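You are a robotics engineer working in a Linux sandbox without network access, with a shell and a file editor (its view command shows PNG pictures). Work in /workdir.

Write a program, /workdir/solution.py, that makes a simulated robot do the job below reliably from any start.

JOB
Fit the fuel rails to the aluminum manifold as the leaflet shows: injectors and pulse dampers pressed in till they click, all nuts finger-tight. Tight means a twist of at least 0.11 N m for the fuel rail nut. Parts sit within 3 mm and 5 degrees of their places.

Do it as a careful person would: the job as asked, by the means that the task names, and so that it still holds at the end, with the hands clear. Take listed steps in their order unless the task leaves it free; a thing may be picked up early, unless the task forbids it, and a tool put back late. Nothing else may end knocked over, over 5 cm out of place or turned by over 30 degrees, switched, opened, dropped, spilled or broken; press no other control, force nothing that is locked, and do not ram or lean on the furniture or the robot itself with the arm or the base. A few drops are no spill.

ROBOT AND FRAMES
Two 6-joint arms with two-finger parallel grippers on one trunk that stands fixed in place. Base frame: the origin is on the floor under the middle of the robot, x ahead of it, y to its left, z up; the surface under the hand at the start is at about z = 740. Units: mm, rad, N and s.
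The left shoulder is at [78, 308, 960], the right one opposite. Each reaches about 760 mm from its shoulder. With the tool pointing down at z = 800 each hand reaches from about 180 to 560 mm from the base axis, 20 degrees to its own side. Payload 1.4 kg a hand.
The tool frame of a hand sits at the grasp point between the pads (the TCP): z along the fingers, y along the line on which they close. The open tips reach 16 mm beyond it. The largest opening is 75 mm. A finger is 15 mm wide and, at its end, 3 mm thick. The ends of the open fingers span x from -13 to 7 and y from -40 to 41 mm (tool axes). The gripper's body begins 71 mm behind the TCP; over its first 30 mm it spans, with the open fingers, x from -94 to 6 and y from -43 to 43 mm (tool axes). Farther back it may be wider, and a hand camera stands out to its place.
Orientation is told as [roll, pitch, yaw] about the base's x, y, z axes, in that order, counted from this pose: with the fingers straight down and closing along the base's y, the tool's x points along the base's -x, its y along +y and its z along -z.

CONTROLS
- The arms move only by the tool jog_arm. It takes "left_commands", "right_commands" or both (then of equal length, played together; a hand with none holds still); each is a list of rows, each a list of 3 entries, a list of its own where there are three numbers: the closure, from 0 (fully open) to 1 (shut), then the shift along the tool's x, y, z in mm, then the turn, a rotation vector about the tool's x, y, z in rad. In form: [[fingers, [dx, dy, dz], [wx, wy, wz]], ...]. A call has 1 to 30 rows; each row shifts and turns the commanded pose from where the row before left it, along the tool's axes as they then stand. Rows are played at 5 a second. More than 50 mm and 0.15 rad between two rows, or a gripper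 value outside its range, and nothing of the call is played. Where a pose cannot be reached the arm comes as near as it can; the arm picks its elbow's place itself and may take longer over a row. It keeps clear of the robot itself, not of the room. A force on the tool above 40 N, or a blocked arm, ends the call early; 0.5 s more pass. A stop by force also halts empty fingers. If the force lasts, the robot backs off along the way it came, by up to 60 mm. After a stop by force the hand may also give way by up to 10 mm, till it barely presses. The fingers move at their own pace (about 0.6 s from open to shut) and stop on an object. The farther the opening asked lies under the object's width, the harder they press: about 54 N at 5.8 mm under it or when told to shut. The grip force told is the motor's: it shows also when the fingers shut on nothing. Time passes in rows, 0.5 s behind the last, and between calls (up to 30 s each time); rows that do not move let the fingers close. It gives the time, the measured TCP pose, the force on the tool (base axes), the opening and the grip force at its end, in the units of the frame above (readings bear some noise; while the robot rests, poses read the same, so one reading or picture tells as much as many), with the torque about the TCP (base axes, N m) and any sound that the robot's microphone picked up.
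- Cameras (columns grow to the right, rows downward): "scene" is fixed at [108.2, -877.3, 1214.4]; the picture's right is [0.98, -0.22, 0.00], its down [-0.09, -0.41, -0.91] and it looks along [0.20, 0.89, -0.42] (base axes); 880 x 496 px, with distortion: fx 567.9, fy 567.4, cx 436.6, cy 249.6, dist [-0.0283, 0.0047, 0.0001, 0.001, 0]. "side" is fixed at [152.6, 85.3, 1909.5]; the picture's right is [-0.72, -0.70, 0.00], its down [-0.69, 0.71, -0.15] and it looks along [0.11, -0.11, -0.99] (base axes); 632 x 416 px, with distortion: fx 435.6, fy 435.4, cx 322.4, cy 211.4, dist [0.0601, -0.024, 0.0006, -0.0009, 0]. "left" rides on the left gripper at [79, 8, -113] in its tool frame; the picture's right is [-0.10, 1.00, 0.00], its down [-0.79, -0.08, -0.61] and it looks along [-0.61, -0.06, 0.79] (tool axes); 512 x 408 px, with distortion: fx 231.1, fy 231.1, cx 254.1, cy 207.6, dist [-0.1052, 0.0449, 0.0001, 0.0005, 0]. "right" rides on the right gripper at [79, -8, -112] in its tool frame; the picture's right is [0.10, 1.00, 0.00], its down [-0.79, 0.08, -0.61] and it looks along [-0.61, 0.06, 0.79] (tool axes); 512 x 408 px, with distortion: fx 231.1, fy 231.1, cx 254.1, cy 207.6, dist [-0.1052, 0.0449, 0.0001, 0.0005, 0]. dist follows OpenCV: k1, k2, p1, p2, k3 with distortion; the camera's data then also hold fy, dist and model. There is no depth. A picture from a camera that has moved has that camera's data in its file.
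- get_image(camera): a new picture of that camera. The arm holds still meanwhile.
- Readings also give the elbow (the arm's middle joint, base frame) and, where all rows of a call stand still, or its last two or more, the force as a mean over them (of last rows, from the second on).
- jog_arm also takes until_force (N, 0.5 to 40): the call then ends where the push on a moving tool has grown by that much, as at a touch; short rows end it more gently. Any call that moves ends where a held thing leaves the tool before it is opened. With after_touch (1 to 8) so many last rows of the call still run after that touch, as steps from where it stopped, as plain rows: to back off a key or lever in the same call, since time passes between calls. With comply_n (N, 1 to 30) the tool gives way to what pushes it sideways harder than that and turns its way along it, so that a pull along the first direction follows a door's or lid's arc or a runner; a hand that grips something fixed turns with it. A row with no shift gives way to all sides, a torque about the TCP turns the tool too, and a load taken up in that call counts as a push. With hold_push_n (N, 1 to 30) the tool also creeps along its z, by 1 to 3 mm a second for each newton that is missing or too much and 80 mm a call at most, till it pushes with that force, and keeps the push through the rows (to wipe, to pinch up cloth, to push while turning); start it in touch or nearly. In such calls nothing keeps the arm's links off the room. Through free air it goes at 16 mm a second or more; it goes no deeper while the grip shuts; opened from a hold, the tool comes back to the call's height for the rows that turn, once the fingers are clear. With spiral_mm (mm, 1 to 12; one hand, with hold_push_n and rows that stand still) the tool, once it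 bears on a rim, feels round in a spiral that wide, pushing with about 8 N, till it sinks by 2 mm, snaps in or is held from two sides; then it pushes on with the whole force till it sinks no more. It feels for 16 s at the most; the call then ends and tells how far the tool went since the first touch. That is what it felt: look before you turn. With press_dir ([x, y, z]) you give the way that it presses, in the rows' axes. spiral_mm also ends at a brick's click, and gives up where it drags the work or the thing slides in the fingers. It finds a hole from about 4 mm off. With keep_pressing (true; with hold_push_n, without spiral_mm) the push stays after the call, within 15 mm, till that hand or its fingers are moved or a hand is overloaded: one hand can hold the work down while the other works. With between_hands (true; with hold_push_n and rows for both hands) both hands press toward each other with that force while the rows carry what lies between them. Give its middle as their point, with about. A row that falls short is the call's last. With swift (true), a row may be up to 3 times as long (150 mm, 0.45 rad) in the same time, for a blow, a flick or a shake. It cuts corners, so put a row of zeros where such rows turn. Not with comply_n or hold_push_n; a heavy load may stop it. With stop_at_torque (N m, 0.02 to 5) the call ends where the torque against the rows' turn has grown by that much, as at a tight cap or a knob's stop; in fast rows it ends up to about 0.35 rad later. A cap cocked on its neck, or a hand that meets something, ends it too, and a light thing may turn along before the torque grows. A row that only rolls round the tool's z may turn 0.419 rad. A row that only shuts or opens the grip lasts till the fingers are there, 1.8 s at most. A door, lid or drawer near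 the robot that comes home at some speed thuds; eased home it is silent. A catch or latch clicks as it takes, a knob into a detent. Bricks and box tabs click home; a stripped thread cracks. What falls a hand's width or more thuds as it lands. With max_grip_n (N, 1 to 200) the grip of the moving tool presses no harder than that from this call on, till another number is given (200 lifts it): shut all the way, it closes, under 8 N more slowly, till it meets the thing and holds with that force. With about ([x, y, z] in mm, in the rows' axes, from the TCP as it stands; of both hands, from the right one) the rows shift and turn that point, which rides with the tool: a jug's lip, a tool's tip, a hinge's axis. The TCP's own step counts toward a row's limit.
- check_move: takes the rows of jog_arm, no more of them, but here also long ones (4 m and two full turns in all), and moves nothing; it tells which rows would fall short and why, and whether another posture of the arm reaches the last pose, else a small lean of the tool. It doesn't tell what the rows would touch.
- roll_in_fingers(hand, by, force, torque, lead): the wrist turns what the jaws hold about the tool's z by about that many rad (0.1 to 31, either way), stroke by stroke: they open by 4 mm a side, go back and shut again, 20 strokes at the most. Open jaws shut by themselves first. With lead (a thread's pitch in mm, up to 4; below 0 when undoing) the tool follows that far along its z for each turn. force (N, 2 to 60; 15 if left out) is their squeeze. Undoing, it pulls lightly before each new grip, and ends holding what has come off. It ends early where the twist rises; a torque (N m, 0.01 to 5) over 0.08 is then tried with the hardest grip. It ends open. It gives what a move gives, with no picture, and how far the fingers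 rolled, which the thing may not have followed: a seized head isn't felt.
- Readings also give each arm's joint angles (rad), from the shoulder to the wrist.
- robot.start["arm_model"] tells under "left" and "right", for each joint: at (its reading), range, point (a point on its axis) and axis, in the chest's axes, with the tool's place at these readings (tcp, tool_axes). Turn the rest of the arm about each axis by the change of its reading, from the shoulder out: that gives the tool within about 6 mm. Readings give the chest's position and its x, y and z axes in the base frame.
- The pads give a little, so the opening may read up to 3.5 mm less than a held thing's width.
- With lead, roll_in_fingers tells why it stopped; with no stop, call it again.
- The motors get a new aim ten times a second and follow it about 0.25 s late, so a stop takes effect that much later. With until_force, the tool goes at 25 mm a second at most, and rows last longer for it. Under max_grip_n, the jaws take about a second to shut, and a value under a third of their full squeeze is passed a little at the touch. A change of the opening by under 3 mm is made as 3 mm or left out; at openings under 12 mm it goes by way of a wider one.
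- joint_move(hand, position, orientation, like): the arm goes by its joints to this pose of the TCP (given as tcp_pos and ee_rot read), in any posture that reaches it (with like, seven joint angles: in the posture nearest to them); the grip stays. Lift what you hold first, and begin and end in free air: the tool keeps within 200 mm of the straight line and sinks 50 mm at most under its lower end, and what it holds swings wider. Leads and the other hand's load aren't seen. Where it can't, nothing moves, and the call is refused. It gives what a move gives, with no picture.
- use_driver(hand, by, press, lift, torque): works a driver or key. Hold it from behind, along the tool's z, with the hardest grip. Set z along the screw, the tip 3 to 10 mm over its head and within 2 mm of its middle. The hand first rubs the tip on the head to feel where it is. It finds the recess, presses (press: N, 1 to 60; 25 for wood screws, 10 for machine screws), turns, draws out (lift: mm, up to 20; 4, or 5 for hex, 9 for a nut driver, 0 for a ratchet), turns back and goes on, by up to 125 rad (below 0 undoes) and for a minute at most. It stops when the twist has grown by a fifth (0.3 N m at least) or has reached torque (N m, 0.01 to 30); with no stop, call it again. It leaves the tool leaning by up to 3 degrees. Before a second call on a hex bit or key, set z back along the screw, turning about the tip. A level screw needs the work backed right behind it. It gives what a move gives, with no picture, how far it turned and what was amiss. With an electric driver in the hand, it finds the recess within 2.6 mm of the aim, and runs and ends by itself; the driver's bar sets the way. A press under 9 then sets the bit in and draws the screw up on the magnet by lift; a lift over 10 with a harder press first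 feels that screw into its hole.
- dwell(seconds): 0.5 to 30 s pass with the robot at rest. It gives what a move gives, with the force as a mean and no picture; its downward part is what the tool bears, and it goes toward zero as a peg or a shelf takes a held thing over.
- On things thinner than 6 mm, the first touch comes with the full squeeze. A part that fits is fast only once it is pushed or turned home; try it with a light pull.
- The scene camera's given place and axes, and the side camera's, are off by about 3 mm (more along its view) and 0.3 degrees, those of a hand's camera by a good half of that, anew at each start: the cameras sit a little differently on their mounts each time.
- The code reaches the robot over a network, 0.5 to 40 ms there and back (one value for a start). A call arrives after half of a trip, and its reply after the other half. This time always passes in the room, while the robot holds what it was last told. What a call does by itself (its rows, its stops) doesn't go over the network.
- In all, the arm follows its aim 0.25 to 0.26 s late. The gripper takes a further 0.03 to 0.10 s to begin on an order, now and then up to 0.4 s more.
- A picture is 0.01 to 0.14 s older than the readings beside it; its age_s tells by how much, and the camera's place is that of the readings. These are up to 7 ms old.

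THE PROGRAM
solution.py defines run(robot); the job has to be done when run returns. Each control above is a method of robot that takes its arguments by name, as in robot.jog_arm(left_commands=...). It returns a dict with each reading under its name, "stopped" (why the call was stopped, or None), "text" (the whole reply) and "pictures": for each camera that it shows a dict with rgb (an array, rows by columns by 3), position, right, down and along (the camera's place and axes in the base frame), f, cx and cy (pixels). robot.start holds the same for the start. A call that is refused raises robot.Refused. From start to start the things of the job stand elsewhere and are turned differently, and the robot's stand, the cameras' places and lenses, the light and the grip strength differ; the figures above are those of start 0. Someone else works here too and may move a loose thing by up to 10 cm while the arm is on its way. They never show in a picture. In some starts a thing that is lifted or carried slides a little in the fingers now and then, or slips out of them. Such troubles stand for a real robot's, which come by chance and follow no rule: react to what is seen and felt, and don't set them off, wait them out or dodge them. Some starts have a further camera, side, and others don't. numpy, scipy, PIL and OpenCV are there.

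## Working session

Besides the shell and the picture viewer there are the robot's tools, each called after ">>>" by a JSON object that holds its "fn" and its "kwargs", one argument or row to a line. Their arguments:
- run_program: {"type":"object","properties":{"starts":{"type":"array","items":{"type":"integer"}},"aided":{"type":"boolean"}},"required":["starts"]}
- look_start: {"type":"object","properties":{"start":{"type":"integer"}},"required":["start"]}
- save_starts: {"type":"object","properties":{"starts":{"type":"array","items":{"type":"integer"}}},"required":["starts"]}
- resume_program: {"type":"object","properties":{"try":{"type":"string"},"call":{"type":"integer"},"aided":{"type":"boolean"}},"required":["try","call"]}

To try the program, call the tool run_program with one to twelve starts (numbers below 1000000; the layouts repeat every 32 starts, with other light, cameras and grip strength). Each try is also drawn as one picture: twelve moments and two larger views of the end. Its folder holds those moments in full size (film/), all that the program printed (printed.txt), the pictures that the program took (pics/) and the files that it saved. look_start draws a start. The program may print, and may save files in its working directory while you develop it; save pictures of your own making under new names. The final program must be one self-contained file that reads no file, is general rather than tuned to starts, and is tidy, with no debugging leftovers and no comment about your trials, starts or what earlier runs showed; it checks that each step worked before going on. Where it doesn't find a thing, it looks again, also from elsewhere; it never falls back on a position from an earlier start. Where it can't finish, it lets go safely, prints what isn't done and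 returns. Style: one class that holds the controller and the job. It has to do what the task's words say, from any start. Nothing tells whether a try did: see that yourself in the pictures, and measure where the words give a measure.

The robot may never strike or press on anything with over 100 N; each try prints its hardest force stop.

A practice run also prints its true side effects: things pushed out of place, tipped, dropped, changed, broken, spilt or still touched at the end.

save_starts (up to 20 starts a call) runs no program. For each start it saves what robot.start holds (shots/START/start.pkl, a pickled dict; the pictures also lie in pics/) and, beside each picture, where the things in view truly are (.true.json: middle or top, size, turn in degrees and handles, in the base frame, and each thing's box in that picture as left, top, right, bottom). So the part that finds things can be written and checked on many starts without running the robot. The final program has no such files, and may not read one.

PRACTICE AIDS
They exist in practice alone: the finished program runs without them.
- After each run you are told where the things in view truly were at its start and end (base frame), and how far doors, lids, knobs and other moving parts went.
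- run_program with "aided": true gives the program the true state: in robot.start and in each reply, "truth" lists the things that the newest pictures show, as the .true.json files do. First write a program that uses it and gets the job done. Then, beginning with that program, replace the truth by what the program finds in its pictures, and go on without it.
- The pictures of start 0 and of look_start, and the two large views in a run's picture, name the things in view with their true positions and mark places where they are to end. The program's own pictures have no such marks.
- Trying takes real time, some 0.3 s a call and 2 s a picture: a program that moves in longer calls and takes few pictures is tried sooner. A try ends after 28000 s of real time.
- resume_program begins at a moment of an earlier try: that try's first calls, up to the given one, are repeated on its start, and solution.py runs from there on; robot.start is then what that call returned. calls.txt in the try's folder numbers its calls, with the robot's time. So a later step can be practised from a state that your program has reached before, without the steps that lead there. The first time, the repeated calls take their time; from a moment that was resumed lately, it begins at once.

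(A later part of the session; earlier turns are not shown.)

>>> {"fn": "run_program", "kwargs": {
  "starts": [32,33,34,35,36,37,38,39,40,41,42,43]
}}

```text
start 32: the program ran to its end; ended at 2549 s after 1252 calls; force stops 0; side effects: none; picture: runs/038_start32/film.png
truly, at the start (base frame, mm): rail spacer middle [225.0, -273.0, 758.0], turned 24.0 degrees; rail spacer middle [182.0, -139.0, 758.0], turned -68.0 degrees; rail spacer middle [273.0, -24.0, 758.0], turned 93.0 degrees; rail spacer middle [511.0, -248.0, 758.0], turned 125.0 degrees; fuel rail middle [210.0, 196.0, 761.0], turned -94.0 degrees; fuel rail middle [230.0, -103.0, 761.0], turned -90.0 degrees; fuel injector middle [480.0, 485.0, 749.0], turned -16.0 degrees; fuel injector middle [571.0, 298.0, 749.0], turned 160.0 degrees; fuel injector middle [303.0, 241.0, 749.0], turned 75.0 degrees; fuel injector middle [385.0, 305.0, 780.0], turned -90.0 degrees; fuel injector middle [278.0, 370.0, 749.0], turned -32.0 degrees; fuel injector middle [370.0, 472.0, 749.0], turned -8.0 degrees; fuel rail nut middle [280.0, -394.0, 745.0], turned -89.0 degrees; fuel rail nut middle [319.0, -246.0, 761.0], turned -76.0 degrees; fuel rail nut middle [314.0, -395.0, 745.0], turned -66.0 degrees; fuel rail nut middle [337.0, -125.0, 745.0], turned -96.0 degrees
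truly, at the end (base frame, mm): rail spacer middle [491.0, 95.0, 820.0], turned 111.0 degrees; rail spacer middle [310.0, 96.0, 820.0], turned -113.0 degrees; rail spacer middle [309.0, 6.0, 820.0], turned 105.0 degrees; rail spacer middle [490.0, 5.0, 820.0], turned -179.0 degrees; fuel rail middle [479.0, 52.0, 832.0], turned 90.0 degrees; fuel rail middle [322.0, 49.0, 832.0], turned -90.0 degrees; fuel injector middle [466.0, 44.0, 790.0], turned -92.0 degrees; fuel injector middle [334.0, -45.0, 790.0], turned -92.0 degrees; fuel injector middle [334.0, 45.0, 790.0], turned -93.0 degrees; fuel injector middle [466.0, -46.0, 790.0], turned -89.0 degrees; fuel injector middle [334.0, 135.0, 790.0], turned -93.0 degrees; fuel injector middle [466.0, 134.0, 790.0], turned -92.0 degrees; fuel rail nut middle [310.0, 96.0, 847.0], turned 86.0 degrees; fuel rail nut middle [490.0, 5.0, 847.0], turned -43.0 degrees; fuel rail nut middle [310.0, 6.0, 847.0], turned 30.0 degrees; fuel rail nut middle [490.0, 95.0, 847.0], turned 107.0 degrees

start 33: the program ran to its end; ended at 2744 s after 1367 calls; force stops 0; side effects: none; picture: runs/038_start33/film.png
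truly, at the start (base frame, mm): rail spacer middle [370.0, -227.0, 758.0], turned 16.0 degrees; rail spacer middle [566.0, -190.0, 758.0], turned 12.0 degrees; rail spacer middle [256.0, -444.0, 758.0], turned -166.0 degrees; rail spacer middle [572.0, -369.0, 758.0], turned 170.0 degrees; fuel rail middle [197.0, 80.0, 761.0], turned -87.0 degrees; fuel rail middle [206.0, -225.0, 761.0], turned -92.0 degrees; fuel injector middle [563.0, 303.0, 749.0], turned -18.0 degrees; fuel injector middle [308.0, 145.0, 749.0], turned 29.0 degrees; fuel injector middle [422.0, 358.0, 749.0], turned -117.0 degrees; fuel injector middle [519.0, 196.0, 749.0], turned -37.0 degrees; fuel injector middle [227.0, 258.0, 749.0], turned -104.0 degrees; fuel injector middle [292.0, 387.0, 749.0], turned 74.0 degrees; fuel rail nut middle [474.0, -325.0, 761.0], turned 115.0 degrees; fuel rail nut middle [333.0, -324.0, 761.0], turned -77.0 degrees; fuel rail nut middle [431.0, -492.0, 745.0], turned 106.0 degrees; fuel rail nut middle [528.0, -330.0, 745.0], turned -21.0 degrees
truly, at the end (base frame, mm): rail spacer middle [309.0, -96.0, 820.0], turned 47.0 degrees; rail spacer middle [490.0, -95.0, 820.0], turned 37.0 degrees; rail spacer middle [308.0, -6.0, 820.0], turned 58.0 degrees; rail spacer middle [489.0, -6.0, 820.0], turned -178.0 degrees; fuel rail middle [321.0, -53.0, 832.0], turned -90.0 degrees; fuel rail middle [477.0, -48.0, 832.0], turned 90.0 degrees; fuel injector middle [465.0, -56.0, 790.0], turned -93.0 degrees; fuel injector middle [333.0, -56.0, 790.0], turned -92.0 degrees; fuel injector middle [465.0, -146.0, 790.0], turned -90.0 degrees; fuel injector middle [333.0, -146.0, 791.0], turned -94.0 degrees; fuel injector middle [332.0, 34.0, 790.0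], turned -93.0 degrees; fuel injector middle [465.0, 34.0, 790.0], turned -91.0 degrees; fuel rail nut middle [489.0, -95.0, 847.0], turned -49.0 degrees; fuel rail nut middle [309.0, -6.0, 847.0], turned 89.0 degrees; fuel rail nut middle [489.0, -5.0, 847.0], turned 106.0 degrees; fuel rail nut middle [309.0, -96.0, 847.0], turned 145.0 degrees

start 34: the program ran to its end; ended at 1066 s after 586 calls; force stops 0; side effects: none; picture: runs/038_start34/film.png
truly, at the start (base frame, mm): rail spacer middle [397.0, -425.0, 758.0], turned -47.0 degrees; rail spacer middle [539.0, -190.0, 758.0], turned 56.0 degrees; rail spacer middle [527.0, -283.0, 758.0], turned 128.0 degrees; rail spacer middle [340.0, -381.0, 758.0], turned 48.0 degrees; fuel rail middle [233.0, 205.0, 761.0], turned -90.0 degrees; fuel rail middle [229.0, -103.0, 761.0], turned -93.0 degrees; fuel injector middle [654.0, 238.0, 749.0], turned -33.0 degrees; fuel injector middle [562.0, 248.0, 749.0], turned 49.0 degrees; fuel injector middle [221.0, 384.0, 749.0], turned -52.0 degrees; fuel injector middle [339.0, 467.0, 749.0], turned -89.0 degrees; fuel injector middle [513.0, 439.0, 749.0], turned -89.0 degrees; fuel injector middle [342.0, 235.0, 749.0], turned -84.0 degrees; fuel rail nut middle [423.0, -122.0, 745.0], turned 89.0 degrees; fuel rail nut middle [333.0, -224.0, 761.0], turned -77.0 degrees; fuel rail nut middle [505.0, -239.0, 745.0], turned -125.0 degrees; fuel rail nut middle [386.0, -130.0, 745.0], turned 137.0 degrees
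truly, at the end (base frame, mm): rail spacer middle [397.0, -425.0, 758.0], turned -47.0 degrees; rail spacer middle [539.0, -190.0, 758.0], turned 56.0 degrees; rail spacer middle [527.0, -283.0, 758.0], turned 128.0 degrees; rail spacer middle [340.0, -381.0, 758.0], turned 48.0 degrees; fuel rail middle [233.0, 205.0, 761.0], turned -90.0 degrees; fuel rail middle [229.0, -103.0, 761.0], turned -93.0 degrees; fuel injector middle [466.0, 44.0, 790.0], turned -92.0 degrees; fuel injector middle [280.0, 541.0, 752.0], turned -27.0 degrees; fuel injector middle [466.0, 134.0, 790.0], turned -93.0 degrees; fuel injector middle [466.0, -46.0, 790.0], turned -94.0 degrees; fuel injector middle [334.0, -46.0, 790.0], turned -91.0 degrees; fuel rail nut middle [423.0, -122.0, 745.0], turned 89.0 degrees; fuel rail nut middle [333.0, -224.0, 761.0], turned -77.0 degrees; fuel rail nut middle [505.0, -239.0, 745.0], turned -125.0 degrees; fuel rail nut middle [386.0, -130.0, 745.0], turned 137.0 degrees; pulse damper middle [231.0, -320.0, 754.0], turned 18.0 degrees

start 35: the program ran to its end; ended at 2843 s after 1355 calls; force stops 0; side effects: none; picture: runs/038_start35/film.png
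truly, at the start (base frame, mm): rail spacer middle [439.0, -451.0, 758.0], turned 118.0 degrees; rail spacer middle [571.0, -319.0, 758.0], turned 93.0 degrees; rail spacer middle [508.0, -299.0, 758.0], turned 141.0 degrees; rail spacer middle [250.0, -318.0, 758.0], turned 7.0 degrees; fuel rail middle [204.0, 352.0, 761.0], turned -92.0 degrees; fuel rail middle [226.0, -128.0, 761.0], turned -80.0 degrees; fuel injector middle [283.0, 380.0, 749.0], turned -129.0 degrees; fuel injector middle [491.0, 394.0, 749.0], turned -140.0 degrees; fuel injector middle [595.0, 253.0, 749.0], turned -170.0 degrees; fuel injector middle [592.0, 47.0, 749.0], turned 33.0 degrees; fuel injector middle [384.0, 397.0, 749.0], turned -123.0 degrees; fuel injector middle [224.0, 130.0, 749.0], turned -49.0 degrees; fuel rail nut middle [405.0, -414.0, 747.0], turned -89.0 degrees; fuel rail nut middle [333.0, -274.0, 761.0], turned -77.0 degrees; fuel rail nut middle [524.0, -415.0, 745.0], turned 171.0 degrees; fuel rail nut middle [475.0, -449.0, 745.0], turned 30.0 degrees
truly, at the end (base frame, mm): rail spacer middle [310.0, -45.0, 820.0], turned -165.0 degrees; rail spacer middle [491.0, -46.0, 820.0], turned 156.0 degrees; rail spacer middle [491.0, 44.0, 820.0], turned -176.0 degrees; rail spacer middle [310.0, 45.0, 820.0], turned 158.0 degrees; fuel rail middle [479.0, 2.0, 832.0], turned 90.0 degrees; fuel rail middle [323.0, -2.0, 832.0], turned -90.0 degrees; fuel injector middle [466.0, 84.0, 790.0], turned -92.0 degrees; fuel injector middle [467.0, -96.0, 790.0], turned -88.0 degrees; fuel injector middle [334.0, -6.0, 790.0], turned -91.0 degrees; fuel injector middle [334.0, -96.0, 790.0], turned -92.0 degrees; fuel injector middle [466.0, -6.0, 790.0],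 turned -92.0 degrees; fuel injector middle [335.0, 84.0, 790.0], turned -87.0 degrees; fuel rail nut middle [310.0, -45.0, 847.0], turned 150.0 degrees; fuel rail nut middle [490.0, -45.0, 847.0], turned -11.0 degrees; fuel rail nut middle [311.0, 45.0, 847.0], turned -168.0 degrees; fuel rail nut middle [491.0, 45.0, 847.0], turned 42.0 degrees

start 36: the program ran to its end; ended at 3511 s after 1794 calls; force stops 0; side effects: none; picture: runs/038_start36/film.png
truly, at the start (base frame, mm): rail spacer middle [657.0, 89.0, 758.0], turned 173.0 degrees; rail spacer middle [714.0, 10.0, 758.0], turned 146.0 degrees; rail spacer middle [340.0, -354.0, 758.0], turned 174.0 degrees; rail spacer middle [493.0, -421.0, 758.0], turned -68.0 degrees; fuel rail middle [303.0, 221.0, 761.0], turned -95.0 degrees; fuel rail middle [301.0, -66.0, 761.0], turned -87.0 degrees; fuel injector middle [646.0, 294.0, 749.0], turned 160.0 degrees; fuel injector middle [585.0, 483.0, 749.0], turned 99.0 degrees; fuel injector middle [380.0, 252.0, 749.0], turned -164.0 degrees; fuel injector middle [471.0, 450.0, 749.0], turned -115.0 degrees; fuel injector middle [636.0, 404.0, 749.0], turned 141.0 degrees; fuel injector middle [316.0, 416.0, 749.0], turned -81.0 degrees; fuel rail nut middle [360.0, -269.0, 745.0], turned 130.0 degrees; fuel rail nut middle [433.0, -224.0, 761.0], turned -77.0 degrees; fuel rail nut middle [531.0, -158.0, 761.0], turned 129.0 degrees; fuel rail nut middle [410.0, -406.0, 745.0], turned -73.0 degrees
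truly, at the end (base frame, mm): rail spacer middle [590.0, 5.0, 820.0], turned -148.0 degrees; rail spacer middle [589.0, 96.0, 820.0], turned 165.0 degrees; rail spacer middle [408.0, 95.0, 820.0], turned -148.0 degrees; rail spacer middle [408.0, 5.0, 820.0], turned 81.0 degrees; fuel rail middle [577.0, 53.0, 832.0], turned 90.0 degrees; fuel rail middle [421.0, 48.0, 832.0], turned -90.0 degrees; fuel injector middle [433.0, -46.0, 790.0], turned -92.0 degrees; fuel injector middle [433.0, 134.0, 790.0], turned -89.0 degrees; fuel injector middle [564.0, 135.0, 790.0], turned -92.0 degrees; fuel injector middle [565.0, -45.0, 790.0], turned -93.0 degrees; fuel injector middle [433.0, 44.0, 790.0], turned -87.0 degrees; fuel injector middle [565.0, 45.0, 790.0], turned -88.0 degrees; fuel rail nut middle [409.0, 95.0, 847.0], turned -115.0 degrees; fuel rail nut middle [589.0, 96.0, 847.0], turned -96.0 degrees; fuel rail nut middle [409.0, 5.0, 847.0], turned -24.0 degrees; fuel rail nut middle [589.0, 6.0, 847.0], turned -71.0 degrees

start 37: the program ran to its end; ended at 3258 s after 1612 calls; force stops 0; side effects: none; picture: runs/038_start37/film.png
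truly, at the start (base frame, mm): rail spacer middle [689.0, -125.0, 758.0], turned 161.0 degrees; rail spacer middle [431.0, -86.0, 758.0], turned 138.0 degrees; rail spacer middle [581.0, -155.0, 758.0], turned 91.0 degrees; rail spacer middle [469.0, -346.0, 758.0], turned 152.0 degrees; fuel rail middle [280.0, 247.0, 761.0], turned -90.0 degrees; fuel rail middle [267.0, -61.0, 761.0], turned -87.0 degrees; fuel injector middle [222.0, 188.0, 749.0], turned 166.0 degrees; fuel injector middle [267.0, 512.0, 749.0], turned 69.0 degrees; fuel injector middle [308.0, 420.0, 749.0], turned -52.0 degrees; fuel injector middle [603.0, 326.0, 749.0], turned -49.0 degrees; fuel injector middle [596.0, 455.0, 749.0], turned -97.0 degrees; fuel injector middle [316.0, 332.0, 749.0], turned 159.0 degrees; fuel rail nut middle [570.0, -284.0, 745.0], turned -103.0 degrees; fuel rail nut middle [383.0, -174.0, 761.0], turned -77.0 degrees; fuel rail nut middle [458.0, -229.0, 761.0], turned -91.0 degrees; fuel rail nut middle [402.0, -343.0, 745.0], turned -46.0 degrees
truly, at the end (base frame, mm): rail spacer middle [359.0, 145.0, 820.0], turned -158.0 degrees; rail spacer middle [540.0, 144.0, 820.0], turned -162.0 degrees; rail spacer middle [539.0, 54.0, 820.0], turned 114.0 degrees; rail spacer middle [359.0, 56.0, 820.0], turned -177.0 degrees; fuel rail middle [527.0, 102.0, 832.0], turned 90.0 degrees; fuel rail middle [371.0, 98.0, 832.0], turned -90.0 degrees; fuel injector middle [383.0, 5.0, 790.0], turned -92.0 degrees; fuel injector middle [383.0, 95.0, 790.0], turned -92.0 degrees; fuel injector middle [515.0, 94.0, 790.0], turned -92.0 degrees; fuel injector middle [515.0, 184.0, 790.0], turned -91.0 degrees; fuel injector middle [514.0, 4.0, 790.0], turned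 -92.0 degrees; fuel injector middle [383.0, 185.0, 790.0], turned -92.0 degrees; fuel rail nut middle [359.0, 145.0, 847.0], turned -22.0 degrees; fuel rail nut middle [539.0, 55.0, 847.0], turned -150.0 degrees; fuel rail nut middle [539.0, 145.0, 847.0], turned -23.0 degrees; fuel rail nut middle [359.0, 55.0, 847.0], turned 170.0 degrees

start 38: the program ran to its end; ended at 2793 s after 1381 calls; force stops 0; side effects: none; picture: runs/038_start38/film.png
truly, at the start (base frame, mm): rail spacer middle [550.0, -332.0, 758.0], turned 0.0 degrees; rail spacer middle [517.0, -439.0, 758.0], turned -95.0 degrees; rail spacer middle [219.0, -442.0, 758.0], turned 4.0 degrees; rail spacer middle [185.0, -225.0, 758.0], turned 33.0 degrees; fuel rail middle [223.0, 135.0, 761.0], turned -90.0 degrees; fuel rail middle [239.0, -160.0, 761.0], turned -88.0 degrees; fuel injector middle [339.0, 431.0, 749.0], turned -104.0 degrees; fuel injector middle [292.0, 175.0, 749.0], turned -15.0 degrees; fuel injector middle [508.0, 412.0, 749.0], turned -152.0 degrees; fuel injector middle [667.0, 228.0, 749.0], turned -48.0 degrees; fuel injector middle [555.0, 266.0, 749.0], turned -47.0 degrees; fuel injector middle [220.0, 334.0, 749.0], turned -174.0 degrees; fuel rail nut middle [237.0, -335.0, 745.0], turned -133.0 degrees; fuel rail nut middle [333.0, -274.0, 761.0], turned -77.0 degrees; fuel rail nut middle [442.0, -344.0, 761.0], turned 108.0 degrees; fuel rail nut middle [431.0, -205.0, 761.0], turned -130.0 degrees
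truly, at the end (base frame, mm): rail spacer middle [491.0, -46.0, 820.0], turned 59.0 degrees; rail spacer middle [491.0, 44.0, 820.0], turned 36.0 degrees; rail spacer middle [310.0, -45.0, 820.0], turned 96.0 degrees; rail spacer middle [310.0, 44.0, 820.0], turned -42.0 degrees; fuel rail middle [323.0, -3.0, 832.0], turned -90.0 degrees; fuel rail middle [479.0, 1.0, 832.0], turned 90.0 degrees; fuel injector middle [466.0, -97.0, 790.0], turned -88.0 degrees; fuel injector middle [334.0, -97.0, 790.0], turned -91.0 degrees; fuel injector middle [467.0, 83.0, 790.0], turned -92.0 degrees; fuel injector middle [335.0, 83.0, 790.0], turned -92.0 degrees; fuel injector middle [466.0, -7.0, 790.0], turned -92.0 degrees; fuel injector middle [335.0, -7.0, 790.0], turned -90.0 degrees; fuel rail nut middle [310.0, -46.0, 847.0], turned -87.0 degrees; fuel rail nut middle [490.0, -46.0, 847.0], turned -73.0 degrees; fuel rail nut middle [491.0, 44.0, 847.0], turned -122.0 degrees; fuel rail nut middle [311.0, 44.0, 847.0], turned -17.0 degrees

start 39: the program ran to its end; ended at 1652 s after 888 calls; force stops 0; side effects: none; picture: runs/038_start39/film.png
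truly, at the start (base frame, mm): rail spacer middle [420.0, -170.0, 758.0], turned -45.0 degrees; rail spacer middle [251.0, -430.0, 758.0], turned -85.0 degrees; rail spacer middle [222.0, -363.0, 758.0], turned 44.0 degrees; rail spacer middle [531.0, -245.0, 758.0], turned 107.0 degrees; fuel rail middle [207.0, 185.0, 761.0], turned -85.0 degrees; fuel rail middle [214.0, -147.0, 761.0], turned -81.0 degrees; fuel injector middle [570.0, 300.0, 749.0], turned -131.0 degrees; fuel injector middle [470.0, 417.0, 749.0], turned 132.0 degrees; fuel injector middle [475.0, 210.0, 749.0], turned 96.0 degrees; fuel injector middle [380.0, 187.0, 749.0], turned 34.0 degrees; fuel injector middle [578.0, 160.0, 749.0], turned -82.0 degrees; fuel injector middle [266.0, 325.0, 749.0], turned 174.0 degrees; fuel rail nut middle [362.0, -189.0, 745.0], turned 149.0 degrees; fuel rail nut middle [333.0, -274.0, 761.0], turned -77.0 degrees; fuel rail nut middle [414.0, -452.0, 745.0], turned -169.0 degrees; fuel rail nut middle [230.0, -308.0, 745.0], turned 51.0 degrees
truly, at the end (base frame, mm): rail spacer middle [420.0, -170.0, 758.0], turned -45.0 degrees; rail spacer middle [251.0, -430.0, 758.0], turned -85.0 degrees; rail spacer middle [222.0, -363.0, 758.0], turned 44.0 degrees; rail spacer middle [490.0, -45.0, 820.0], turned -158.0 degrees; fuel rail middle [207.0, 185.0, 761.0], turned -85.0 degrees; fuel rail middle [214.0, -147.0, 761.0], turned -81.0 degrees; fuel injector middle [466.0, 84.0, 790.0], turned -92.0 degrees; fuel injector middle [334.0, -6.0, 790.0], turned -88.0 degrees; fuel injector middle [334.0, -96.0, 790.0], turned -93.0 degrees; fuel injector middle [334.0, 84.0, 790.0], turned -93.0 degrees; fuel injector middle [466.0, -96.0,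 790.0], turned -94.0 degrees; fuel injector middle [466.0, -6.0, 790.0], turned -93.0 degrees; fuel rail nut middle [362.0, -189.0, 745.0], turned 149.0 degrees; fuel rail nut middle [333.0, -274.0, 761.0], turned -77.0 degrees; fuel rail nut middle [414.0, -452.0, 745.0], turned -169.0 degrees; fuel rail nut middle [230.0, -308.0, 745.0], turned 51.0 degrees

start 40: the program ran to its end; ended at 1490 s after 739 calls; force stops 0; side effects: none; picture: runs/038_start40/film.png
truly, at the start (base frame, mm): rail spacer middle [330.0, -226.0, 758.0], turned 159.0 degrees; rail spacer middle [700.0, -286.0, 758.0], turned 68.0 degrees; rail spacer middle [751.0, -387.0, 758.0], turned 62.0 degrees; rail spacer middle [624.0, -555.0, 758.0], turned -1.0 degrees; fuel rail middle [367.0, 59.0, 761.0], turned 95.0 degrees; fuel rail middle [385.0, -221.0, 761.0], turned -93.0 degrees; fuel injector middle [709.0, 66.0, 749.0], turned 16.0 degrees; fuel injector middle [467.0, 79.0, 749.0], turned -135.0 degrees; fuel injector middle [386.0, 259.0, 749.0], turned 140.0 degrees; fuel injector middle [544.0, 341.0, 749.0], turned 84.0 degrees; fuel injector middle [690.0, -67.0, 749.0], turned -111.0 degrees; fuel injector middle [628.0, 78.0, 749.0], turned -8.0 degrees; fuel rail nut middle [329.0, -147.0, 745.0], turned -90.0 degrees; fuel rail nut middle [495.0, -393.0, 761.0], turned -76.0 degrees; fuel rail nut middle [606.0, -282.0, 745.0], turned 149.0 degrees; fuel rail nut middle [456.0, -454.0, 761.0], turned 105.0 degrees
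truly, at the end (base frame, mm): rail spacer middle [330.0, -226.0, 758.0], turned 159.0 degrees; rail spacer middle [700.0, -286.0, 758.0], turned 68.0 degrees; rail spacer middle [751.0, -387.0, 758.0], turned 62.0 degrees; rail spacer middle [624.0, -555.0, 758.0], turned -1.0 degrees; fuel rail middle [367.0, 59.0, 761.0], turned 95.0 degrees; fuel rail middle [385.0, -221.0, 761.0], turned -93.0 degrees; fuel injector middle [616.0, -196.0, 790.0], turned -89.0 degrees; fuel injector middle [617.0, -16.0, 790.0], turned -89.0 degrees; fuel injector middle [616.0, -106.0, 790.0], turned -93.0 degrees; fuel injector middle [484.0, -195.0, 790.0], turned -94.0 degrees; fuel injector middle [690.0, -67.0, 749.0], turned -111.0 degrees; fuel injector middle [484.0, -106.0, 790.0], turned -92.0 degrees; fuel rail nut middle [329.0, -147.0, 745.0], turned -90.0 degrees; fuel rail nut middle [495.0, -393.0, 761.0], turned -76.0 degrees; fuel rail nut middle [606.0, -282.0, 745.0], turned 149.0 degrees; fuel rail nut middle [456.0, -454.0, 761.0], turned 105.0 degrees

start 41: the program ran to its end; ended at 1199 s after 740 calls; force stops 0; side effects: none; picture: runs/038_start41/film.png
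truly, at the start (base frame, mm): rail spacer middle [440.0, -119.0, 758.0], turned -156.0 degrees; rail spacer middle [690.0, -328.0, 758.0], turned 166.0 degrees; rail spacer middle [360.0, -246.0, 758.0], turned 18.0 degrees; rail spacer middle [411.0, -434.0, 758.0], turned -158.0 degrees; fuel rail middle [383.0, 210.0, 761.0], turned -84.0 degrees; fuel rail middle [368.0, -73.0, 761.0], turned 95.0 degrees; fuel injector middle [633.0, 239.0, 749.0], turned 86.0 degrees; fuel injector middle [394.0, 400.0, 749.0], turned -63.0 degrees; fuel injector middle [704.0, 454.0, 749.0], turned 44.0 degrees; fuel injector middle [477.0, 474.0, 749.0], turned -148.0 degrees; fuel injector middle [662.0, 307.0, 749.0], turned -164.0 degrees; fuel injector middle [590.0, 502.0, 749.0], turned -66.0 degrees; fuel rail nut middle [449.0, -154.0, 761.0], turned -10.0 degrees; fuel rail nut middle [483.0, -224.0, 761.0], turned -77.0 degrees; fuel rail nut middle [445.0, -192.0, 761.0], turned -70.0 degrees; fuel rail nut middle [683.0, -162.0, 745.0], turned -124.0 degrees
truly, at the end (base frame, mm): rail spacer middle [440.0, -119.0, 758.0], turned -156.0 degrees; rail spacer middle [690.0, -328.0, 758.0], turned 166.0 degrees; rail spacer middle [360.0, -246.0, 758.0], turned 18.0 degrees; rail spacer middle [411.0, -434.0, 758.0], turned -158.0 degrees; fuel rail middle [383.0, 210.0, 761.0], turned -84.0 degrees; fuel rail middle [368.0, -73.0, 761.0], turned 95.0 degrees; fuel injector middle [633.0, 239.0, 749.0], turned 86.0 degrees; fuel injector middle [426.0, 282.0, 756.0], turned -94.0 degrees; fuel injector middle [704.0, 454.0, 749.0], turned 44.0 degrees; fuel injector middle [527.0, 371.0, 772.0], turned -2.0 degrees; fuel injector middle [662.0, 307.0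, 749.0], turned -164.0 degrees; fuel injector middle [616.0, -46.0, 790.0], turned -92.0 degrees; fuel rail nut middle [449.0, -154.0, 761.0], turned -10.0 degrees; fuel rail nut middle [483.0, -224.0, 761.0], turned -77.0 degrees; fuel rail nut middle [445.0, -192.0, 761.0], turned -70.0 degrees; fuel rail nut middle [683.0, -162.0, 745.0], turned -124.0 degrees

start 42: the program ran to its end; ended at 2454 s after 1208 calls; force stops 0; side effects: none; picture: runs/038_start42/film.png
truly, at the start (base frame, mm): rail spacer middle [547.0, -229.0, 758.0], turned -10.0 degrees; rail spacer middle [337.0, -279.0, 758.0], turned 175.0 degrees; rail spacer middle [526.0, -348.0, 747.0], turned -113.0 degrees; rail spacer middle [248.0, -417.0, 758.0], turned -109.0 degrees; fuel rail middle [220.0, 55.0, 761.0], turned 85.0 degrees; fuel rail middle [230.0, -261.0, 761.0], turned -88.0 degrees; fuel injector middle [382.0, 298.0, 749.0], turned -148.0 degrees; fuel injector middle [512.0, 335.0, 749.0], turned 11.0 degrees; fuel injector middle [551.0, 111.0, 749.0], turned -23.0 degrees; fuel injector middle [309.0, 100.0, 749.0], turned 80.0 degrees; fuel injector middle [210.0, 263.0, 749.0], turned -8.0 degrees; fuel injector middle [635.0, 156.0, 749.0], turned 21.0 degrees; fuel rail nut middle [506.0, -399.0, 745.0], turned -132.0 degrees; fuel rail nut middle [347.0, -379.0, 761.0], turned -76.0 degrees; fuel rail nut middle [428.0, -363.0, 761.0], turned 17.0 degrees; fuel rail nut middle [308.0, -476.0, 761.0], turned -170.0 degrees
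truly, at the end (base frame, mm): rail spacer middle [491.0, -146.0, 820.0], turned 31.0 degrees; rail spacer middle [491.0, -56.0, 820.0], turned 145.0 degrees; rail spacer middle [310.0, -54.0, 820.0], turned 89.0 degrees; rail spacer middle [310.0, -145.0, 820.0], turned -36.0 degrees; fuel rail middle [323.0, -102.0, 832.0], turned -90.0 degrees; fuel rail middle [479.0, -98.0, 832.0], turned 90.0 degrees; fuel injector middle [466.0, -196.0, 790.0], turned -93.0 degrees; fuel injector middle [466.0, -106.0, 790.0], turned -92.0 degrees; fuel injector middle [467.0, -16.0, 790.0], turned -88.0 degrees; fuel injector middle [334.0, -196.0, 790.0], turned -93.0 degrees; fuel injector middle [335.0, -16.0, 790.0], turned -87.0 degrees; fuel injector middle [335.0, -106.0, 790.0], turned -86.0 degrees; fuel rail nut middle [311.0, -55.0, 847.0], turned 129.0 degrees; fuel rail nut middle [490.0, -145.0, 847.0], turned -54.0 degrees; fuel rail nut middle [491.0, -55.0, 847.0], turned 166.0 degrees; fuel rail nut middle [310.0, -145.0, 847.0], turned 15.0 degrees

start 43: the program ran to its end; ended at 2906 s after 1374 calls; force stops 0; side effects: none; picture: runs/038_start43/film.png
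truly, at the start (base frame, mm): rail spacer middle [620.0, -410.0, 758.0], turned 18.0 degrees; rail spacer middle [679.0, -160.0, 758.0], turned -66.0 degrees; rail spacer middle [612.0, -346.0, 758.0], turned 118.0 degrees; rail spacer middle [633.0, -98.0, 758.0], turned -172.0 degrees; fuel rail middle [318.0, 43.0, 761.0], turned 75.0 degrees; fuel rail middle [295.0, -411.0, 761.0], turned -88.0 degrees; fuel injector middle [429.0, 282.0, 749.0], turned -132.0 degrees; fuel injector middle [658.0, 238.0, 749.0], turned -99.0 degrees; fuel injector middle [533.0, 76.0, 749.0], turned -106.0 degrees; fuel injector middle [628.0, 115.0, 749.0], turned -124.0 degrees; fuel injector middle [559.0, 323.0, 749.0], turned 34.0 degrees; fuel injector middle [428.0, 88.0, 749.0], turned 36.0 degrees; fuel rail nut middle [368.0, -478.0, 745.0], turned -158.0 degrees; fuel rail nut middle [433.0, -374.0, 761.0], turned -77.0 degrees; fuel rail nut middle [436.0, -463.0, 761.0], turned -1.0 degrees; fuel rail nut middle [375.0, -389.0, 745.0], turned -167.0 degrees
truly, at the end (base frame, mm): rail spacer middle [409.0, -145.0, 820.0], turned 7.0 degrees; rail spacer middle [591.0, -146.0, 820.0], turned -67.0 degrees; rail spacer middle [591.0, -55.0, 820.0], turned 176.0 degrees; rail spacer middle [409.0, -56.0, 820.0], turned -108.0 degrees; fuel rail middle [422.0, -103.0, 832.0], turned -90.0 degrees; fuel rail middle [578.0, -98.0, 832.0], turned 90.0 degrees; fuel injector middle [566.0, -196.0, 790.0], turned -91.0 degrees; fuel injector middle [434.0, -196.0, 790.0], turned -94.0 degrees; fuel injector middle [566.0, -106.0, 790.0], turned -92.0 degrees; fuel injector middle [566.0, -16.0, 790.0], turned -91.0 degrees; fuel injector middle [434.0, -16.0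, 790.0], turned -91.0 degrees; fuel injector middle [434.0, -106.0, 790.0], turned -92.0 degrees; fuel rail nut middle [410.0, -145.0, 847.0], turned -79.0 degrees; fuel rail nut middle [590.0, -146.0, 847.0], turned 58.0 degrees; fuel rail nut middle [590.0, -56.0, 847.0], turned 10.0 degrees; fuel rail nut middle [410.0, -55.0, 847.0], turned -78.0 degrees
```

```bash
cd /workdir && for s in 32 33 34 35 36 37 38 39 40 41 42 43; do f=runs/038_start$s/out.txt; echo "== $s: $(grep -c DONE $f) done, $(grep -c MISHAP $f) mishaps; $(grep 'Not done' $f) $(tail -1 $f)"; grep MISHAP $f | cut -d' ' -f1- | sed 's/^ *[0-9]* #[0-9]* MISHAP //' | sort | uniq -c | sort -rn | head -6; grep -A0 "Error" $f | head -3; done
```

```text
== 32: 18 done, 4 mishaps;  2549 #1252 END 4307 s real 131 s cpu
      2 fetch the part isn't where it was
      1 fetch no part is within reach
      1 deliver the part doesn't click
== 33: 18 done, 3 mishaps;  2744 #1367 END 4618 s real 148 s cpu
      1 tighten the nut isn't in its place
      1 tighten the fingers don't get round the nut
      1 deliver the part has left the fingers
== 34: 5 done, 30 mishaps; Not done (the part isn't where it was): 1 x injector, 4 x spacer, 2 x rail, 4 x nut, 2 x damper 1066 #586 END 1132 s real 141 s cpu
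     16 fetch the part isn't where it was
      5 fetch the fingers didn't meet the part as they should
      3 fetch the part can't be picked up
      3 fetch no part is within reach
      1 fetch out of reach
      1 deliver the part has left the fingers
== 35: 18 done, 3 mishaps;  2843 #1355 END 4907 s real 170 s cpu
      2 fetch the part isn't where it was
      1 tighten the nut isn't in its place
== 36: 18 done, 23 mishaps;  3511 #1794 END 5911 s real 161 s cpu
      3 fetch the part isn't where it was
      3 deliver the part doesn't go into its place
      3 back_off out of reach
      2 tighten the place for the part has moved
      2 tighten stopped in row 9 (left hand): the held thing left the tool; the commanded pose is now the measured one
      2 tighten out of reach
== 37: 18 done, 10 mishaps;  3258 #1612 END 6092 s real 203 s cpu
      4 deliver the part doesn't go into its place
      2 fetch the fingers didn't meet the part as they should
      1 tighten stopped in row 6 (left hand): the held thing left the tool; the commanded pose is now the measured one
      1 finish the damper isn't in its place
      1 fetch the part isn't where it was
      1 deliver the part has left the fingers
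== 38: 18 done, 6 mishaps;  2793 #1381 END 4753 s real 265 s cpu
      5 fetch no part is within reach
      1 fetch the part isn't where it was
== 39: 7 done, 31 mishaps; Not done (the part isn't where it was): 3 x spacer, 2 x rail, 4 x nut, 2 x damper 1652 #888 END 1676 s real 178 s cpu
     30 fetch the part isn't where it was
      1 assemble the part isn't where it was
== 40: 5 done, 12 mishaps; Not done (no part is within reach): 1 x injector, 4 x spacer, 2 x rail, 4 x nut, 2 x damper 1490 #739 END 1627 s real 285 s cpu
      7 fetch no part is within reach
      2 deliver the part doesn't go into its place
      1 fetch out of reach
      1 deliver the part has left the fingers
      1 assemble no part is within reach
== 41: 1 done, 15 mishaps; Not done (the part isn't where it was): 5 x injector, 4 x spacer, 2 x rail, 4 x nut, 2 x damper 1199 #740 END 1294 s real 68 s cpu
      9 deliver the part doesn't go into its place
      3 deliver the part isn't seen in the fingers
      1 fetch the part isn't where it was
      1 deliver the place for the part has moved
      1 assemble the part isn't where it was
== 42: 18 done, 3 mishaps;  2454 #1208 END 4314 s real 132 s cpu
      3 deliver the part isn't seen in the fingers
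== 43: 18 done, 6 mishaps;  2906 #1374 END 4886 s real 258 s cpu
      5 fetch no part is within reach
      1 fetch the part isn't where it was
```

View /workdir/runs/038_start32/film.png

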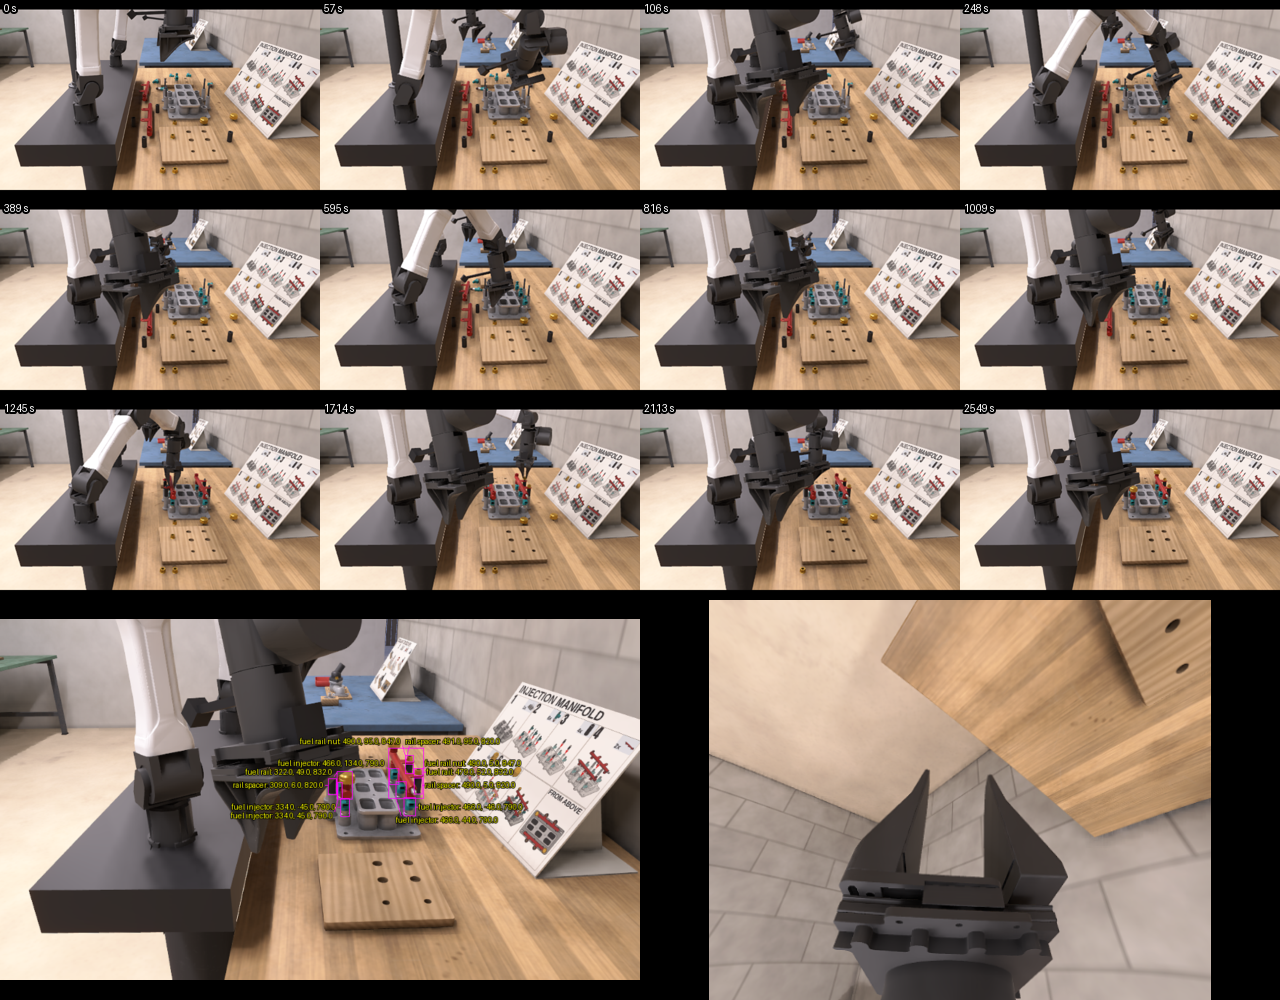

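```bash
cd /workdir && ls && wc -l src/*.py && cat lg.sh seg.sh && cat exp_full.py && cat make_final.py
```

```text
M.pkl
__pycache__
ba0.py
brass.pkl
brass37.pkl
brass37f.pkl
brass37g.pkl
build.py
cal1.py
cal2.py
cal3.py
cal4.py
cal5.py
cal7.pkl
cal7b.pkl
core.py
crop.py
dev.py
e1.py
e2.py
e3.py
e4.py
e5.py
e6.py
e7.py
ed.py
exp.py
exp_full.py
exp_half.py
exp_right.py
fake.py
final.py
grip0.py
gripP.pkl
groups.pkl
kin0.py
lg.sh
lib.py
m.py
make_final.py
man0.py
man1.py
man2.py
man32.pkl
manP.pkl
man_poses.pkl
mm.py
partP.pkl
parts0.py
pcal.py
pics
pk.py
pposes.pkl
runs
seg.sh
shots
solution.py
spy.py
src
src_ctx10
src_ctx11
src_ctx5
src_ctx6
src_ctx8
src_ctx9
start0
stub.py
t1.py
t10.py
t11.py
t12.py
t13.py
t14.py
t15.py
t16.py
t17.py
t18.py
t19.py
t2.py
t20.py
t21.py
t22.py
t23.py
t24.py
t25.py
t26.py
t27.py
t28.py
t29.py
t3.py
t30.py
t31.py
t32.py
t33.py
t34.py
t4.py
t5.py
t6.py
t7.py
t8.py
t9.py
tab.py
tilt.pkl
top.txt
truth.pkl
v
vw.py
   198 src/a_geometry.py
   200 src/b_arm.py
   173 src/c_vision.py
   206 src/d_parts.py
   267 src/e_finder.py
   209 src/f_plan.py
   616 src/g_job.py
   727 src/h_hand.py
    27 src/z_dev.py
  2623 total
#!/bin/sh
# lg.sh RUN : short account of each start
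for d in runs/$1_start*; do echo "== $d $(grep -c DONE $d/out.txt) done; $(tail -1 $d/out.txt | cut -c1-80)"; grep -E "MISHAP|Not done|Error|WATCHDOG|REFUSED|thud|crack" $d/out.txt | cut -c1-${2:-130} | head -${3:-14}; done
#!/bin/sh
# seg.sh RUN START from to [width]
awk -v a=$3 -v b=$4 '{s=$0; sub(/^ *[0-9]+ #/,"",s); n=s+0} /^ *[0-9]+ #/ && n>=a && n<=b' runs/$1_start$2/out.txt | grep -v "None >> stops so far: [0-9]*$" | sed 's/  */ /g' | cut -c1-${5:-170}; echo
from spy import *
LIMIT=6300
core.PATIENCE=4800
class J(Job):
    def attempt(s,*a):
        try: r=Job.attempt(s,*a)
        except Exception: traceback.print_exc();r=False;s.bad=getattr(s,'bad',0)+1
        if getattr(s,'bad',0)>5: raise KeyboardInterrupt
        return r
def run(robot):
    j=J(Spy(robot));core.JOB[0]=j;core.DEBUG=Dbg();core.HOOK[0]=checkpoint
    try: j.run()
    except Exception: traceback.print_exc()
    log('END',round(time.time()-core.T0),'s real',round(time.process_time()),'s cpu')
import glob,re,sys
src=''.join(open(f).read() for f in sorted(glob.glob('/workdir/src/*.py')) if 'z_dev' not in f)
out=[l for l in src.split('\n') if not re.match(r'\s*(log\(|keep\(|DEBUG\.append|HOOK\[|A = np\.array|fits\[0\]\.rivals)',l)]
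s='\n'.join(out).rstrip()+'\n';compile(s,'final','exec');open(sys.argv[1] if len(sys.argv)>1 else '/workdir/final.py','w').write(s);print(len(out),'lines')
```

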